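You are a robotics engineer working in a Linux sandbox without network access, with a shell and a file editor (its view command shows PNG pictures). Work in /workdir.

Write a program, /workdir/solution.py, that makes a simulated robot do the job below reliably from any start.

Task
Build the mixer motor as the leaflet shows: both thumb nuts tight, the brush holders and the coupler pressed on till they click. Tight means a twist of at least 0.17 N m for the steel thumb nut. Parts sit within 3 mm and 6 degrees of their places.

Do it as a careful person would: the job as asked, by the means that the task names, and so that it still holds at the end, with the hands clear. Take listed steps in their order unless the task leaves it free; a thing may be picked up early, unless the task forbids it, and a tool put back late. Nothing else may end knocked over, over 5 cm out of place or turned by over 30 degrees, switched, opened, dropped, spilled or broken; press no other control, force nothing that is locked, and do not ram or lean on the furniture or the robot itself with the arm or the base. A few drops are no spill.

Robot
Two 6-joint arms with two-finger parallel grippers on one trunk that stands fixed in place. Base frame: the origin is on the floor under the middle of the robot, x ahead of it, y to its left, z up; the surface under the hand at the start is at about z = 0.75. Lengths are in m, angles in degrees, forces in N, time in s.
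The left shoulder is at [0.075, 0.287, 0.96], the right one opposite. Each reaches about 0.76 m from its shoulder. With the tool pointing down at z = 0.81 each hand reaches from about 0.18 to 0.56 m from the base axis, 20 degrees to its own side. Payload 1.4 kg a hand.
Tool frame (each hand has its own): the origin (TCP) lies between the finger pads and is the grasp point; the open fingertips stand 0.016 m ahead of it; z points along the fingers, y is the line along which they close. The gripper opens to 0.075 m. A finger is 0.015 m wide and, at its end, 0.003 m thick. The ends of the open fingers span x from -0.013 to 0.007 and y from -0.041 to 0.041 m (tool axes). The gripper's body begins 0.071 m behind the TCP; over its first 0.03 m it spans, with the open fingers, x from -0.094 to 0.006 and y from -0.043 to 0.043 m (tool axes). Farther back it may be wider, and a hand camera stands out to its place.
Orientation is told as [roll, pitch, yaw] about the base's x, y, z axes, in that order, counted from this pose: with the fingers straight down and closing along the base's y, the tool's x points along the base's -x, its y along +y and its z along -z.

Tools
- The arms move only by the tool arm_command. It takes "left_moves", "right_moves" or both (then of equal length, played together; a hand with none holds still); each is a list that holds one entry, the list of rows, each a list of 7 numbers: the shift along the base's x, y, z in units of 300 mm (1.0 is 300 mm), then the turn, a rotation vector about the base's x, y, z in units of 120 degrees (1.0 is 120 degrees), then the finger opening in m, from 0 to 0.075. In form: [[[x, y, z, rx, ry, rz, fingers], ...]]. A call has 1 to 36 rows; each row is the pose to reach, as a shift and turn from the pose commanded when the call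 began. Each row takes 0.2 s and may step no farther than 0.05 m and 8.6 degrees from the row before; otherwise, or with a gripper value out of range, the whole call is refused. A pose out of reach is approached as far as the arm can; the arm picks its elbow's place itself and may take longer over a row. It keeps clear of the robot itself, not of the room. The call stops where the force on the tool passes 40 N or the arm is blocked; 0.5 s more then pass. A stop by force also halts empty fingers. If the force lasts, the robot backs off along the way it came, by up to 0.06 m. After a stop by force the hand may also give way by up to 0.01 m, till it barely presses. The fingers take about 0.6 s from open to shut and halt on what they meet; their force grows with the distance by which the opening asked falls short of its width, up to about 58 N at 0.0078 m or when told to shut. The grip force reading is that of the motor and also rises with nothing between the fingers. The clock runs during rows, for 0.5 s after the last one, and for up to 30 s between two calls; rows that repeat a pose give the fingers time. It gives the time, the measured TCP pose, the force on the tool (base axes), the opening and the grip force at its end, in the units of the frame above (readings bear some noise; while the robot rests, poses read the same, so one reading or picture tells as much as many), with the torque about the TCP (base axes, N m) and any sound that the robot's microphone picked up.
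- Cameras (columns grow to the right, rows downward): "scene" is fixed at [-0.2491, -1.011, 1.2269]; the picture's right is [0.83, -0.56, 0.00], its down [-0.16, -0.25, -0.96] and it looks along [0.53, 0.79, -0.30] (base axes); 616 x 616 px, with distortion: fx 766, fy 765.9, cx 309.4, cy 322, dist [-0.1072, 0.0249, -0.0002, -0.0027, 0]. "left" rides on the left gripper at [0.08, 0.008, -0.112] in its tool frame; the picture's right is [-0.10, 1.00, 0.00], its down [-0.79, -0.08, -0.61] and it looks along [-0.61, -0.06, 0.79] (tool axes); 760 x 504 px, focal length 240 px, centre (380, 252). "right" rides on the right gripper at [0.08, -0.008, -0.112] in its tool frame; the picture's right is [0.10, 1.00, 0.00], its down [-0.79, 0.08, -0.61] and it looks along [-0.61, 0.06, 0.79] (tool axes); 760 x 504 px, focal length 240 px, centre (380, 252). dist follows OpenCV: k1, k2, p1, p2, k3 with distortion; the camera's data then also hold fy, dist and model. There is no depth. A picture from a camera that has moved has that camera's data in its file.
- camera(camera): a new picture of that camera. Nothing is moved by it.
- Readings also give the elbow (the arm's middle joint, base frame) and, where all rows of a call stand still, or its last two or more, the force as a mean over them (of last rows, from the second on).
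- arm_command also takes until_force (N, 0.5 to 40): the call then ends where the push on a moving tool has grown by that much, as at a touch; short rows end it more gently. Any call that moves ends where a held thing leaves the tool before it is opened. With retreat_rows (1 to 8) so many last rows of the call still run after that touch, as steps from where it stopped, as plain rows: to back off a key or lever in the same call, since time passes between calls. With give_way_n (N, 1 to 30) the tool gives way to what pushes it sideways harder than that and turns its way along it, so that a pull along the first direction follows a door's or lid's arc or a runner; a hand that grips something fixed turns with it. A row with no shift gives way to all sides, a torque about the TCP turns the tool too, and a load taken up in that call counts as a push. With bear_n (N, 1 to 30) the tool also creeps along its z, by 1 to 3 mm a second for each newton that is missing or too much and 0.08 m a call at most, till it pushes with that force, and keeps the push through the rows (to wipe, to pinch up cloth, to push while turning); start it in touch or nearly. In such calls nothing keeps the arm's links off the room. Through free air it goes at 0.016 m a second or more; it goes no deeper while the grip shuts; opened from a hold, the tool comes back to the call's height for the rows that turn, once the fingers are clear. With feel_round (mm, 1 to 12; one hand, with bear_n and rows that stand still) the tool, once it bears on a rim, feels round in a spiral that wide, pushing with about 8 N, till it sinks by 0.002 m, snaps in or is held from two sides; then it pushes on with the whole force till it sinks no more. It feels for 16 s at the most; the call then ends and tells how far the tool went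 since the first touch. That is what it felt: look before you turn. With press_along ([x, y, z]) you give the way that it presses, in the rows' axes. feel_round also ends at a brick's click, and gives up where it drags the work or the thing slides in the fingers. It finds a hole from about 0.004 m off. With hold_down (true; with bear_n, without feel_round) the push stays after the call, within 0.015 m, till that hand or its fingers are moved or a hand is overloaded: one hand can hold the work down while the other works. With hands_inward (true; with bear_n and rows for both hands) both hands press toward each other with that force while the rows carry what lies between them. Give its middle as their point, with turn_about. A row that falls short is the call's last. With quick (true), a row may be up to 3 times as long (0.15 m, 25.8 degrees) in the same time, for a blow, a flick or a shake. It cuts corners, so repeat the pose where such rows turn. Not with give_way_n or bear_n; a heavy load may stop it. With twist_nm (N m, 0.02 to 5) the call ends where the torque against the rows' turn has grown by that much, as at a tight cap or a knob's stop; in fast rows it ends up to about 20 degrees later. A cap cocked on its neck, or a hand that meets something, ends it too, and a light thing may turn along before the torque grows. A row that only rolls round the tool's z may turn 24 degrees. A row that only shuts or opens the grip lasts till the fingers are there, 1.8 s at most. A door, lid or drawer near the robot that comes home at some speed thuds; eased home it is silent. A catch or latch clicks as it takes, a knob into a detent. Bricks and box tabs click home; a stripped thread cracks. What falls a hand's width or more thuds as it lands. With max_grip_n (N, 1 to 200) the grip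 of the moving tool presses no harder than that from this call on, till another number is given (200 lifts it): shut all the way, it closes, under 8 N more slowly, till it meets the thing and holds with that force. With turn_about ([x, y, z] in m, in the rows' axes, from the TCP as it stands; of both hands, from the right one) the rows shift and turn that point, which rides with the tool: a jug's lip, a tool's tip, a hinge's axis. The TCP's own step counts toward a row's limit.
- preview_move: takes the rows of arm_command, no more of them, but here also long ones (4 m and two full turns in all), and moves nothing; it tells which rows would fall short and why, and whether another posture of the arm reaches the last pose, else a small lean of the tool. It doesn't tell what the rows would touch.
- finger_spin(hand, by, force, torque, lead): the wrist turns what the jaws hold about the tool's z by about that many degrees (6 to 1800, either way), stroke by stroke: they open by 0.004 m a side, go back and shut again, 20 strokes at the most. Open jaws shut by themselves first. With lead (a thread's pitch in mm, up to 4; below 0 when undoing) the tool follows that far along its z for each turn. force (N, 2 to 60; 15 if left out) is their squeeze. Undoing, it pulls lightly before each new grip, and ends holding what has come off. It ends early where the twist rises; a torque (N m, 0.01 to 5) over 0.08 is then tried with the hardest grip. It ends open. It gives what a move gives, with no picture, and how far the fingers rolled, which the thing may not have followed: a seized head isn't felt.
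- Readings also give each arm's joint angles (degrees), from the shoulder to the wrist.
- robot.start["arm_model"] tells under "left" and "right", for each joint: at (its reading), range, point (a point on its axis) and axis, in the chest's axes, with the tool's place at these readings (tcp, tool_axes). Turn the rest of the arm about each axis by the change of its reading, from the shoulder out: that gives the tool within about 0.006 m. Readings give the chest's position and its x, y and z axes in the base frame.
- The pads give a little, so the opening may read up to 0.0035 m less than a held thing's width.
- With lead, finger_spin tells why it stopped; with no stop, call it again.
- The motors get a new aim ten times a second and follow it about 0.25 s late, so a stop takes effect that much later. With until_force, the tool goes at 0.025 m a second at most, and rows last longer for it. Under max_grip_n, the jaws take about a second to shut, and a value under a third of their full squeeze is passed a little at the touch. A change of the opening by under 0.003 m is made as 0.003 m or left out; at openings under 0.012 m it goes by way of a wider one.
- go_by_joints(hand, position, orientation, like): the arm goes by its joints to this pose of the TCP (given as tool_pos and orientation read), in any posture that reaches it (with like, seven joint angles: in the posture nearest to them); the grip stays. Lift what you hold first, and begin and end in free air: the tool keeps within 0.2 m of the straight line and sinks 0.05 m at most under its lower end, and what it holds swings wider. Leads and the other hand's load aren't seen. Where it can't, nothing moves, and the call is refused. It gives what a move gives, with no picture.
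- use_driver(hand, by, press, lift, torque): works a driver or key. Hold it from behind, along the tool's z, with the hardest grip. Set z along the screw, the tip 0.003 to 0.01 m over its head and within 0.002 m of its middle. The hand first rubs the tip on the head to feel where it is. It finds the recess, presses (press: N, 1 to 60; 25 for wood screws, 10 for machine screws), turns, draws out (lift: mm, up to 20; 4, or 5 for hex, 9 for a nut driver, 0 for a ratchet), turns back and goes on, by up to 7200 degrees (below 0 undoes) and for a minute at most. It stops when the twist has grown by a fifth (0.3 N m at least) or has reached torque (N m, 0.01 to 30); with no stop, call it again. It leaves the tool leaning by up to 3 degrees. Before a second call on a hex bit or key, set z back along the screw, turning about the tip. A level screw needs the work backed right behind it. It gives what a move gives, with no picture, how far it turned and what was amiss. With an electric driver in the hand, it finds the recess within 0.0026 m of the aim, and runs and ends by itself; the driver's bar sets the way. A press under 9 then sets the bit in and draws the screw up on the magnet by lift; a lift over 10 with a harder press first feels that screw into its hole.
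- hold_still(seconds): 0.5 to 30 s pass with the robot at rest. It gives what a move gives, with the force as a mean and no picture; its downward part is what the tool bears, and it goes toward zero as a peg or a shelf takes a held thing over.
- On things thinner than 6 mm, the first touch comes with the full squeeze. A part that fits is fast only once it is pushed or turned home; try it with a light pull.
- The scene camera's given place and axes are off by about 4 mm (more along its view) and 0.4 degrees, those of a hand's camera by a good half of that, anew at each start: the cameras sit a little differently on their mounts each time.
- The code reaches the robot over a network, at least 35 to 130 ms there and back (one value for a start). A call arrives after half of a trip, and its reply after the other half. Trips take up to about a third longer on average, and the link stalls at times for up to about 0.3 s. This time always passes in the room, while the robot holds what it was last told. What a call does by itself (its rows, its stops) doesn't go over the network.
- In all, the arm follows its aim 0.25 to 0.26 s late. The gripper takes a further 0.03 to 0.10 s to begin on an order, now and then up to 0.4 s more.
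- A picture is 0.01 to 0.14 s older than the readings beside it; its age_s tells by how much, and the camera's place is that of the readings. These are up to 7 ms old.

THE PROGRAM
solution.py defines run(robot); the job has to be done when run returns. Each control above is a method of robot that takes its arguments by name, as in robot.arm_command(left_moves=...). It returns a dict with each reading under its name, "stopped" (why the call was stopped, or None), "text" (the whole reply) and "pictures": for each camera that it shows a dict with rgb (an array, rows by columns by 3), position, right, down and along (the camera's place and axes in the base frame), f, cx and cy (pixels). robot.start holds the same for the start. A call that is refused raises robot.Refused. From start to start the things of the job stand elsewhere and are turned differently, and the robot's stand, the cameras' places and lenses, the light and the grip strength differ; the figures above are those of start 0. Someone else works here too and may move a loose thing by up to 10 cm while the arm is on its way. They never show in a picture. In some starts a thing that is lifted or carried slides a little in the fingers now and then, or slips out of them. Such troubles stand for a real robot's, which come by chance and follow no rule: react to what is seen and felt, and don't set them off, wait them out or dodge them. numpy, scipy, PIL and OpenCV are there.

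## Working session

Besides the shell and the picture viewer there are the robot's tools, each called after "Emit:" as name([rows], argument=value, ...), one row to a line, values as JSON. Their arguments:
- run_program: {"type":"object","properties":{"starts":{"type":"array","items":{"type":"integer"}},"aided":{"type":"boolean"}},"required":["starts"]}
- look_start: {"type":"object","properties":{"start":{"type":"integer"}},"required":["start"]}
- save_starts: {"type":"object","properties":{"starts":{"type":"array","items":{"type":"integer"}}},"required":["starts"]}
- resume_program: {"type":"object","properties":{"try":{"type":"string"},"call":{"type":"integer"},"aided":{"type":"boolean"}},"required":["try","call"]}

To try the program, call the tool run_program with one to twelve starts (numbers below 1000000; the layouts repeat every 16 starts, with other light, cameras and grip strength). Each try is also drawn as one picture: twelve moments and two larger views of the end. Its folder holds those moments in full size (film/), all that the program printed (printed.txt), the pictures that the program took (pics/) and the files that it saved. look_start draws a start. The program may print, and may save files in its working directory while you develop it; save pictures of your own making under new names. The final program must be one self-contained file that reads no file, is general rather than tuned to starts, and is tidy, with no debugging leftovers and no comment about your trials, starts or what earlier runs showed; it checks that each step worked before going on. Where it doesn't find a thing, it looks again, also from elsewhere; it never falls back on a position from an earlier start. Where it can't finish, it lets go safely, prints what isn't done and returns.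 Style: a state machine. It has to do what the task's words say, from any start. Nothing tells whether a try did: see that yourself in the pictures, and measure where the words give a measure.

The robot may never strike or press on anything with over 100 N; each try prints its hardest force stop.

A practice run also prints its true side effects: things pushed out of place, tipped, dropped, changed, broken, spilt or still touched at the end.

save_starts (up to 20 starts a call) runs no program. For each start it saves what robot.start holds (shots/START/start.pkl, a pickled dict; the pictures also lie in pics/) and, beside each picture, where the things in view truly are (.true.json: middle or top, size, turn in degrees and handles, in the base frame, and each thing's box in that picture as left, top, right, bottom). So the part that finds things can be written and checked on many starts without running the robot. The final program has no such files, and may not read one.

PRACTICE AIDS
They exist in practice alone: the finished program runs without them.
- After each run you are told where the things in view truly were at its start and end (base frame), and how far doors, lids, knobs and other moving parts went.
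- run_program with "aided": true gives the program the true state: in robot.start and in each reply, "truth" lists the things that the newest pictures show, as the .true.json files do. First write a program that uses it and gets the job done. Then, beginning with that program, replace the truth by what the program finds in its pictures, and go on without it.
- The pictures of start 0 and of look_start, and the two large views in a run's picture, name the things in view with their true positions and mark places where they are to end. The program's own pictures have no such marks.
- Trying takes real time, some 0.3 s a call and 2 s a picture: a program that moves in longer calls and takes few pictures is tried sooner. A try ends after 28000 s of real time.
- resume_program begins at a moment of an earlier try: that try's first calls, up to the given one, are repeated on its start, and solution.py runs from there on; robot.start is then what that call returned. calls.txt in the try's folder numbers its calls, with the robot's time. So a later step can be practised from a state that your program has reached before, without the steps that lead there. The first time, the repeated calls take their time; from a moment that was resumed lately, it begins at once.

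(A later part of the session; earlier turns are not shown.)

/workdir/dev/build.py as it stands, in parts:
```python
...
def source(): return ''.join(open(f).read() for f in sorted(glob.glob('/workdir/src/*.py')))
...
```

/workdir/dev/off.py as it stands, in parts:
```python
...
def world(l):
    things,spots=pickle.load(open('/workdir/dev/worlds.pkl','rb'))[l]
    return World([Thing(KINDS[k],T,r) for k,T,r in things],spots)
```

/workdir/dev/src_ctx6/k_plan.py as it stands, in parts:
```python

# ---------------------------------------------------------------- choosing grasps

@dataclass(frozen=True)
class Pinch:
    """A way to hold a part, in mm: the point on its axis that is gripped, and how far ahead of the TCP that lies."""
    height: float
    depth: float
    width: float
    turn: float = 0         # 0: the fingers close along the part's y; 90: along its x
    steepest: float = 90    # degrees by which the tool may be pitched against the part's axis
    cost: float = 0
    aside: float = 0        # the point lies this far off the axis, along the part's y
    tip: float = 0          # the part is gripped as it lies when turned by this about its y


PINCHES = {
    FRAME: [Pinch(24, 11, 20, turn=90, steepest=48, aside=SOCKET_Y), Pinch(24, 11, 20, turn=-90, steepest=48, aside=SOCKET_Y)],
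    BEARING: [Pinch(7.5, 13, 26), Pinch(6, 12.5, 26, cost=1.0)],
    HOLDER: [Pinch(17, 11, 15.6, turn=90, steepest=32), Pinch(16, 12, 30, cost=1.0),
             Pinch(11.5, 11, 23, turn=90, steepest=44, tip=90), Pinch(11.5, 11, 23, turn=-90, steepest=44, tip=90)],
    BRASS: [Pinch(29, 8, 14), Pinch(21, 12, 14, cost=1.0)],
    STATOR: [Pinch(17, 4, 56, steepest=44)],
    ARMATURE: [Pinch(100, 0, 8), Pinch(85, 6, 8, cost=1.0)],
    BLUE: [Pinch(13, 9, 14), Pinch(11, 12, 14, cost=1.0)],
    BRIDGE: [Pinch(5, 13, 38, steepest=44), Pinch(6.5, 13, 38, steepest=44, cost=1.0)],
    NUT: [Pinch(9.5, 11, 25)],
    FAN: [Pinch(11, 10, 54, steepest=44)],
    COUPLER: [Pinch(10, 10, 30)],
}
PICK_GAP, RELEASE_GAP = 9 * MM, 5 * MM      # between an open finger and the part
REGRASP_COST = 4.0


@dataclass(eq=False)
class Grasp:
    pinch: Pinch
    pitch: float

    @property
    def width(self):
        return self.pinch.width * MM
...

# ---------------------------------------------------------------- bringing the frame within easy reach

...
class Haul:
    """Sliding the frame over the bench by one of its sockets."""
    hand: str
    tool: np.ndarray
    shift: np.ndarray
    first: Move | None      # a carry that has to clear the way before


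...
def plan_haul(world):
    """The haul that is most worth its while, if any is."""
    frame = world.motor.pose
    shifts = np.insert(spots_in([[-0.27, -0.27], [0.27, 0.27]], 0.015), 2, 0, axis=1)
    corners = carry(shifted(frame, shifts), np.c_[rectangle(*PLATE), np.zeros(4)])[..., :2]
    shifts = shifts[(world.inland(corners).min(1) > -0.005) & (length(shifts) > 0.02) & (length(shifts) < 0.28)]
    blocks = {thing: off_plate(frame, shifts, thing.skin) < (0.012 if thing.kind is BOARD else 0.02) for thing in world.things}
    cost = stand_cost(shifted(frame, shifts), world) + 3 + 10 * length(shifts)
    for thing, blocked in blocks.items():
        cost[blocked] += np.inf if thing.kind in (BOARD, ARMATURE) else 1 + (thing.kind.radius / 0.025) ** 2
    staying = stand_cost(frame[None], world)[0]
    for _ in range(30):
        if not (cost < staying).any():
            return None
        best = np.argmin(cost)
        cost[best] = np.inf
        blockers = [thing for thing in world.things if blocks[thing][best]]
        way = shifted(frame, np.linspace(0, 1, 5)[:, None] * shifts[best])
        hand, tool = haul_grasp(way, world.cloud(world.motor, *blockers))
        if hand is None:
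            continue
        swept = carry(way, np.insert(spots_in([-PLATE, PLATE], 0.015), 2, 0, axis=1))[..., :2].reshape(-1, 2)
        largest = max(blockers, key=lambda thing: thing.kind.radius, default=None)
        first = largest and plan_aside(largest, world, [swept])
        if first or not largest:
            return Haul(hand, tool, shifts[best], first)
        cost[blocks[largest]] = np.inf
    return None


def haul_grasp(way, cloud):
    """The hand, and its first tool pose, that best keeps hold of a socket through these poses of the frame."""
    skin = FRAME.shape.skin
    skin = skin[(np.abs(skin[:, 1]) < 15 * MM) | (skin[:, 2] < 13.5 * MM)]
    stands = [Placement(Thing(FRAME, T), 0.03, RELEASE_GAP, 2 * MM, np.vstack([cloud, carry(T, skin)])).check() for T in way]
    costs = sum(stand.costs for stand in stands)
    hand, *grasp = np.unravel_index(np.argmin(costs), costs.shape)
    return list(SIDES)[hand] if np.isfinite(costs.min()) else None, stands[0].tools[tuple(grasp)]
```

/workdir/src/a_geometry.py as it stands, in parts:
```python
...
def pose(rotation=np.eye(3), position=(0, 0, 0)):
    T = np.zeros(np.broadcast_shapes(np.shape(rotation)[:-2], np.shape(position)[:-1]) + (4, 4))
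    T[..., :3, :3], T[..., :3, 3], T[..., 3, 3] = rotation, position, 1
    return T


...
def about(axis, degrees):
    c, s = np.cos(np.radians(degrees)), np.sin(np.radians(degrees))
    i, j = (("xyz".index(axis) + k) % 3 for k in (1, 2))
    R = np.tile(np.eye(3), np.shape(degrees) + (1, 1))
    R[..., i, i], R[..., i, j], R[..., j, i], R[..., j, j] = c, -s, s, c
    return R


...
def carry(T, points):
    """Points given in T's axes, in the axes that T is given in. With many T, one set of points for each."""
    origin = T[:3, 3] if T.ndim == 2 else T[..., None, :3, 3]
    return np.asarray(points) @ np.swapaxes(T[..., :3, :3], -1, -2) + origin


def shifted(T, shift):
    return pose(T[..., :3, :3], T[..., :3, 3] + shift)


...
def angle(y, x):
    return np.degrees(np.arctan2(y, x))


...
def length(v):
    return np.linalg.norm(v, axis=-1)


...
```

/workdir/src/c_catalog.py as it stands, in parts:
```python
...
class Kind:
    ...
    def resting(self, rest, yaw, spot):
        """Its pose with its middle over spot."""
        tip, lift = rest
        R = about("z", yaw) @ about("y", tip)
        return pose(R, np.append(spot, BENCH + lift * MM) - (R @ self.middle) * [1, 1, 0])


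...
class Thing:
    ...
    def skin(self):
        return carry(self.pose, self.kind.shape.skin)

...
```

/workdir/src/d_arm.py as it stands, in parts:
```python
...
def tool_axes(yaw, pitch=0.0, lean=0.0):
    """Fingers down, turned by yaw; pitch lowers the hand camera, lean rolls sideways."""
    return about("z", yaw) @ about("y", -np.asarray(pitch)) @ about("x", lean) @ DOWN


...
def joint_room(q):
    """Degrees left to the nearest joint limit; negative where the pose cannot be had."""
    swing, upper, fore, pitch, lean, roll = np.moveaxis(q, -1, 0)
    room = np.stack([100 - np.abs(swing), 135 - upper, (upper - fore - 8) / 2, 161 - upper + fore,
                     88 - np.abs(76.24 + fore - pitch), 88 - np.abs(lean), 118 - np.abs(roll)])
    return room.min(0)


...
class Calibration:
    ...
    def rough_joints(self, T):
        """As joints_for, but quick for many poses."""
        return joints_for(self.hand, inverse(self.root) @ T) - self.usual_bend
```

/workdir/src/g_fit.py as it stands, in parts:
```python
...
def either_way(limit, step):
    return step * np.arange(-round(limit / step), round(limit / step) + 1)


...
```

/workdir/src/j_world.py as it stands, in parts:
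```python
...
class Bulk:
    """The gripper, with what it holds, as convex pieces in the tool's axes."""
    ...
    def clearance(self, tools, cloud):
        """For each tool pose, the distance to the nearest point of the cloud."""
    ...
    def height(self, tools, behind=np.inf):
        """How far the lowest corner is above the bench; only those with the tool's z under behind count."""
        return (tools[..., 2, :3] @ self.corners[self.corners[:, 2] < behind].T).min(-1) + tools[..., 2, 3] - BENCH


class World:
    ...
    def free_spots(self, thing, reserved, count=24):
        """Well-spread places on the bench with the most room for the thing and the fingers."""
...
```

```bash
cd /workdir; cp -r src dev/src_ctx7; python3 - <<'E'
s=open('/workdir/src/k_plan.py').read()
tail=s[s.index("# ---------------------------------------------------------------- bringing the frame within easy reach"):]
head='''

# ---------------------------------------------------------------- choosing grasps

@dataclass(frozen=True)
class Pinch:
    """A way to hold a part, in mm: the point on its axis that is gripped, and how far ahead of the TCP that lies."""
    height: float
    depth: float
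    width: float
    turn: float = 0         # 0: the fingers close along the part's y; 90: along its x
    steepest: float = 90    # degrees by which the tool may be pitched against the part's axis
    cost: float = 0
    aside: float = 0        # the point lies this far off the axis, along the part's y
    tip: float = 0          # the part is gripped as it lies when turned by this about its y
    slack: float = 3        # by how much the fingers may be too high or too low


def across(*values, **options):
    """Both pinches that close along the part's x as it lies."""
    return [Pinch(*values, turn=turn, **options) for turn in (90, -90)]


def by_faces(height):
    """The pinches for a wheel that stands on its edge."""
    return across(height / 2, 10, height, tip=90, steepest=24, cost=1)


PINCHES = {
    FRAME: across(24, 11, 20, steepest=48, aside=SOCKET_Y),
    BEARING: [Pinch(8, 13, 26, slack=1.2), Pinch(6, 12.5, 26, cost=1.5, slack=1.5), *by_faces(10)],
    HOLDER: [Pinch(17, 11, 15.6, turn=90, steepest=32), Pinch(16, 12, 30, cost=1),
             *across(11.5, 11, 23, steepest=44, tip=90), Pinch(15, 13, 30, tip=180, steepest=56, cost=1)],
    BRASS: [Pinch(29, 8, 14, slack=4), Pinch(21, 12, 14, cost=1), Pinch(21, 14.5, 14, cost=2, slack=2)],
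    STATOR: [Pinch(17, 4, 56, steepest=44, slack=4)],
    ARMATURE: [Pinch(100, 0, 8, slack=20), Pinch(85, 6, 8, cost=1, slack=20)],
    BLUE: [Pinch(13, 9, 14), Pinch(11, 12, 14, cost=1), Pinch(11, 14.5, 14, cost=2, slack=2)],
    BRIDGE: [Pinch(5, 13, 38, steepest=44, slack=1.5), Pinch(6.5, 13, 38, steepest=44, cost=1, slack=1.5)],
    NUT: [Pinch(9.5, 11, 25, slack=1.5), Pinch(6, 13, 25, tip=180, steepest=56, cost=1, slack=2), *by_faces(14)],
    FAN: [Pinch(11, 10, 54, steepest=44)],
    COUPLER: [Pinch(10, 10, 30), Pinch(8, 10, 30, tip=180, steepest=56, cost=1), *by_faces(18)],
}
PICK_GAP, RELEASE_GAP = 9 * MM, 5 * MM      # between an open finger and the part
REGRASP_COST = 4.0


@dataclass(eq=False)
class Grasp:
    pinch: Pinch
    pitch: float

    @property
    def width(self):
        return self.pinch.width * MM

    @cached_property
    def tool(self):
        """The tool's pose in the part's axes."""
        pinch = self.pinch
        R = about("y", -pinch.tip) @ tool_axes(pinch.turn, self.pitch)
        return pose(R, ([0, pinch.aside, pinch.height] - R @ [0.5, 0, pinch.depth]) * MM)


@lru_cache(maxsize=None)
def grasps_of(kind):
    pitches = np.r_[either_way(56, 4), -90, -78, -66, 66, 78, 90]
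    return [Grasp(pinch, pitch) for pinch in PINCHES[kind] for pitch in pitches if abs(pitch) <= pinch.steepest]


def symmetries(kind, T):
    """The turns that leave the part, lying as at T, as it is."""
    if kind.period:
        yaws = np.arange(0, 360, kind.period)
    elif abs(T[2, 2]) > 0.999:
        yaws = np.arange(0, 360, 15)
    else:
        yaws = angle(T[2, 1], T[2, 0]) + np.array([0, 180])
    turns = pose(about("z", yaws))
    flipped = pose(about("y", 180), 2 * kind.middle)
    return np.vstack([turns, turns @ flipped]) if kind.reversible and abs(T[2, 2]) < 0.9 else turns


def shortfall(value, least, ample):
    """A cost that is 0 from ample on, 2 at least, and endless under that."""
    return np.where(value < least, np.inf, 2 * np.clip((ample - value) / (ample - least), 0, 1) ** 2)


@lru_cache(maxsize=None)
def bulk_at(opening_mm):
    return Bulk(min(opening_mm * MM, WIDEST))


def reach_cost(arm, tools, rise):
    low, high = (arm.rough_joints(shifted(tools, lift * UP)) for lift in (0, rise))
    return shortfall(np.minimum(joint_room(low), joint_room(high) + 1.5), 5, 16) + 0.1 * (low[..., 5] / 90) ** 2


def likeness(tools, other):
    """Whether tool poses lie within 3 cm and 30 degrees of another."""
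    step = gap(tools, other)
    return (length(step[:, :3]) < 0.03) & (length(step[:, 3:]) < np.radians(30))


class Placement:
    """One pose of a part, and what each grasp of each hand costs there."""

    def __init__(self, thing, world, cloud, rise, gap, least_room):
        self.thing, self.cloud, self.rise, self.gap, self.least_room = thing, cloud, rise, gap, least_room
        self.grasps, tools, bulk = grasps_of(thing.kind), self.tools, bulk_at(40)
        tilt = np.degrees(np.arccos(np.clip(-tools[..., 2, 2], -1, 1)))
        upright = tilt < 60
        tools = tools[upright]
        cost = (((tilt / 28) ** 2 + [grasp.pinch.cost / 2 for grasp in self.grasps])[upright]
                + shortfall(bulk.height(tools), 0, 1.5 * MM) + shortfall(bulk.height(tools, 0), 3 * MM, 12 * MM))
        cost += sum(REGRASP_COST * likeness(tools, other) for other in world.shunned)
        self.costs = np.full((len(SIDES),) + tilt.shape, np.inf)        # for each hand, symmetry and grasp
        self.costs[:, upright] = [cost + reach_cost(world.arms[hand], tools, rise) for hand in SIDES]
        self.checked = False

    @property
    def tools(self):
        turned = self.thing.pose @ symmetries(self.thing.kind, self.thing.pose)
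        return turned[:, None] @ np.array([grasp.tool for grasp in grasps_of(self.thing.kind)])

    @property
    def best(self):
        """The cost of each choice of hand and grasp."""
        return self.costs.min(1).ravel()

    def check(self):
        """Adds the cost of what is in the way."""
        tools = self.tools
        for pinch in PINCHES[self.thing.kind] if not self.checked else ():
            open_ = np.isfinite(self.costs).any(0) & [grasp.pinch == pinch for grasp in self.grasps]
            if open_.any():
                room = np.minimum(*(bulk_at(round(pinch.width + 2 * gap / MM)).clearance(tools[open_], self.cloud)
                                    for gap in (0, self.gap)))
                self.costs[:, open_] += shortfall(room, self.least_room, self.least_room + 9 * MM)
        self.checked = True
        return self

    def keep(self, choice):
        """Leaves only one hand and grasp, as the part is held so already."""
        hand, grasp = divmod(choice, len(self.grasps))
        self.costs[:], self.costs[hand, :, grasp] = np.inf, 0
        return self

    def tool_for(self, choice, near):
        """The best tool pose for this hand and grasp; of much the same ones, that with the least turn from near."""
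        hand, grasp = divmod(choice, len(self.grasps))
        tools, costs = self.tools[:, grasp], self.costs[hand, :, grasp]
        return tools[np.argmin(costs + 0.15 * length(gap(near, tools)[:, 3:]))]


@dataclass
class Move:
    """One carry: from where the thing is to a stop on the bench or to its seat."""
    source: Placement
    target: Placement
    choice: int
    cost: float

    @property
    def hand(self):
        return list(SIDES)[self.choice // len(self.source.grasps)]

    @property
    def grasp(self):
        return self.source.grasps[self.choice % len(self.source.grasps)]


def plan_move(source, goals, stops=list):
    """The first carry of the cheapest way to one of the goals. stops() gives the places for changing the grasp."""
    stops = lru_cache(stops)
    source.check()
    while True:
        cost, way = cheapest_way(source, goals, [])
        if cost > REGRASP_COST + 1:
            cost, way = cheapest_way(source, goals, stops())
        if not np.isfinite(cost):
            return None
        if all(placement.checked for placement in way):
            return Move(source, way[0], int(np.argmin(source.best + way[0].best)), cost)
        for placement in way:
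            placement.check()


def cheapest_way(source, goals, stops):
    """The cost and the placements of the best way to a goal. Each stop is a pair: as put down, and as taken up."""
    at_goal = np.array([goal.best for goal in goals])
    onward, ways = at_goal.min(0), [[goals[i]] for i in at_goal.argmin(0)]      # for a part held by each choice
    if stops:
        put, taken = (np.array([placement.best for placement in column]) for column in zip(*stops))
        for _ in range(4):
            leaving = taken + onward
            arriving = put + REGRASP_COST + leaving.min(1)[:, None]
            ways = [[*stops[i], *ways[leaving[i].argmin()]] if arriving[i, choice] < onward[choice] else ways[choice]
                    for choice, i in enumerate(arriving.argmin(0))]
            onward = np.minimum(onward, arriving.min(0))
    total = source.best + onward
    return total.min(), ways[total.argmin()]


def on_bench(thing, world, cloud, gap=PICK_GAP, least_room=3 * MM):
    """The hand hovers over its grasp so that it clears the thing, to look at it."""
    return Placement(thing, world, cloud, min(thing.skin[:, 2].max() - BENCH, 0.038) + 0.016, gap, least_room)


def ways_to_take(thing, world):
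    """The thing where it lies: with the fingers well open, then for a tight spot."""
    cloud = world.cloud(thing)
    yield on_bench(thing, world, cloud)
    yield on_bench(thing, world, cloud, 4 * MM, 0.5 * MM)


def stops_for(thing, world, reserved=()):
    """Where the thing may be put down, lying as it does or nearer upright. The armature is only laid on its side."""
    kind, cloud, spots = thing.kind, world.cloud(thing), world.free_spots(thing, reserved)
    stops = []

    def placed(rest, tip, yaw, spot):
        part = Thing(kind, kind.resting((tip, 0), yaw, spot), rest)
        part.pose[2, 3] += part.settled[2, 3] + lowest(part.settled, kind) - part.pose[2, 3] - lowest(part.pose, kind)
        return on_bench(part, world, cloud, least_room=5 * MM)

    for rest in kind.rests[1:] if kind is ARMATURE else (rest for rest in kind.rests if rest[0] <= thing.rest[0]):
        tip, looks = rest[0], 360 if rest[0] == 90 else kind.period or 30
        for spot in spots:
            settled = [placed(rest, tip, yaw, spot) for yaw in range(0, looks, 30)]
            stops += zip(settled, settled)
            if tip < thing.rest[0]:         # put down askew, it rights itself
                stops += [(placed(rest, tip + 5, yaw, spot), settled[yaw % looks // 30]) for yaw in range(0, 360, 30)]
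    return stops


def lowest(T, kind):
    """The height of the part's lowest point over its origin."""
    return (kind.shape.skin @ T[2, :3]).min()


def plan_aside(source, world, reserved=()):
    """A carry that takes a thing to a free place, away from the reserved spots."""
    goals = [put for put, taken in stops_for(source.thing, world, reserved) if put is taken]
    return plan_move(source, goals) if goals else None


def clear_away(thing, world, reserved):
    return first(plan_aside(source, world, reserved) for source in ways_to_take(thing, world))


def first(options):
    return next(filter(None, options), None)


'''
tail=tail.replace("first = largest and plan_aside(largest, world, [swept])\n        if first or not largest:\n            return Haul(hand, tool, shifts[best], first)",
 "clearing = largest and clear_away(largest, world, [swept])\n        if clearing or not largest:\n            return Haul(hand, tool, shifts[best], clearing)")
tail=tail.replace("    first: Move | None      # a carry that has to clear the way before","    clearing: Move | None       # a carry that has to clear the way before")
tail=tail.replace("haul_grasp(way, world.cloud(world.motor, *blockers))","haul_grasp(way, world, world.cloud(world.motor, *blockers))")
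tail=tail.replace("def haul_grasp(way, cloud):","def haul_grasp(way, world, cloud):")
tail=tail.replace("Placement(Thing(FRAME, T), 0.03, RELEASE_GAP, 2 * MM, np.vstack([cloud, carry(T, skin)])).check() for T in way]","Placement(Thing(FRAME, T), world, np.vstack([cloud, carry(T, skin)]), 0.03, RELEASE_GAP, 2 * MM).check()\n              for T in way]")
open('/workdir/src/k_plan.py','w').write(head+tail)
E
grep -n "first" src/*.py | grep -v '"""' | head -30
```

```text
src/f_calibrate.py:13:    first = np.cumsum([0] + [len(p) for p in pixels])
src/f_calibrate.py:30:                links.append(np.c_[a + first[i], b + first[j]][fits.ravel() > 0])
src/f_calibrate.py:32:    spot = connected_components(sparse.coo_matrix((np.ones(len(links)), links.T), (first[-1],) * 2), False)[1]
src/f_calibrate.py:33:    seen_in = np.repeat(np.arange(len(views)), np.diff(first))
src/j_world.py:54:        self.firsts = np.cumsum([0] + [len(planes) for planes in solids[:-1]])
src/j_world.py:66:                outside = np.maximum.reduceat(self.planes[:, :3] @ local.T + self.planes[:, 3:], self.firsts)
src/k_plan.py:248:    return first(plan_aside(source, world, reserved) for source in ways_to_take(thing, world))
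src/k_plan.py:251:def first(options):
src/l_job.py:279:        if self.hauling and not self.hauling.first:
src/l_job.py:281:        self.move, self.step = (self.hauling.first, None) if self.hauling else plan_step(steps, world)
```

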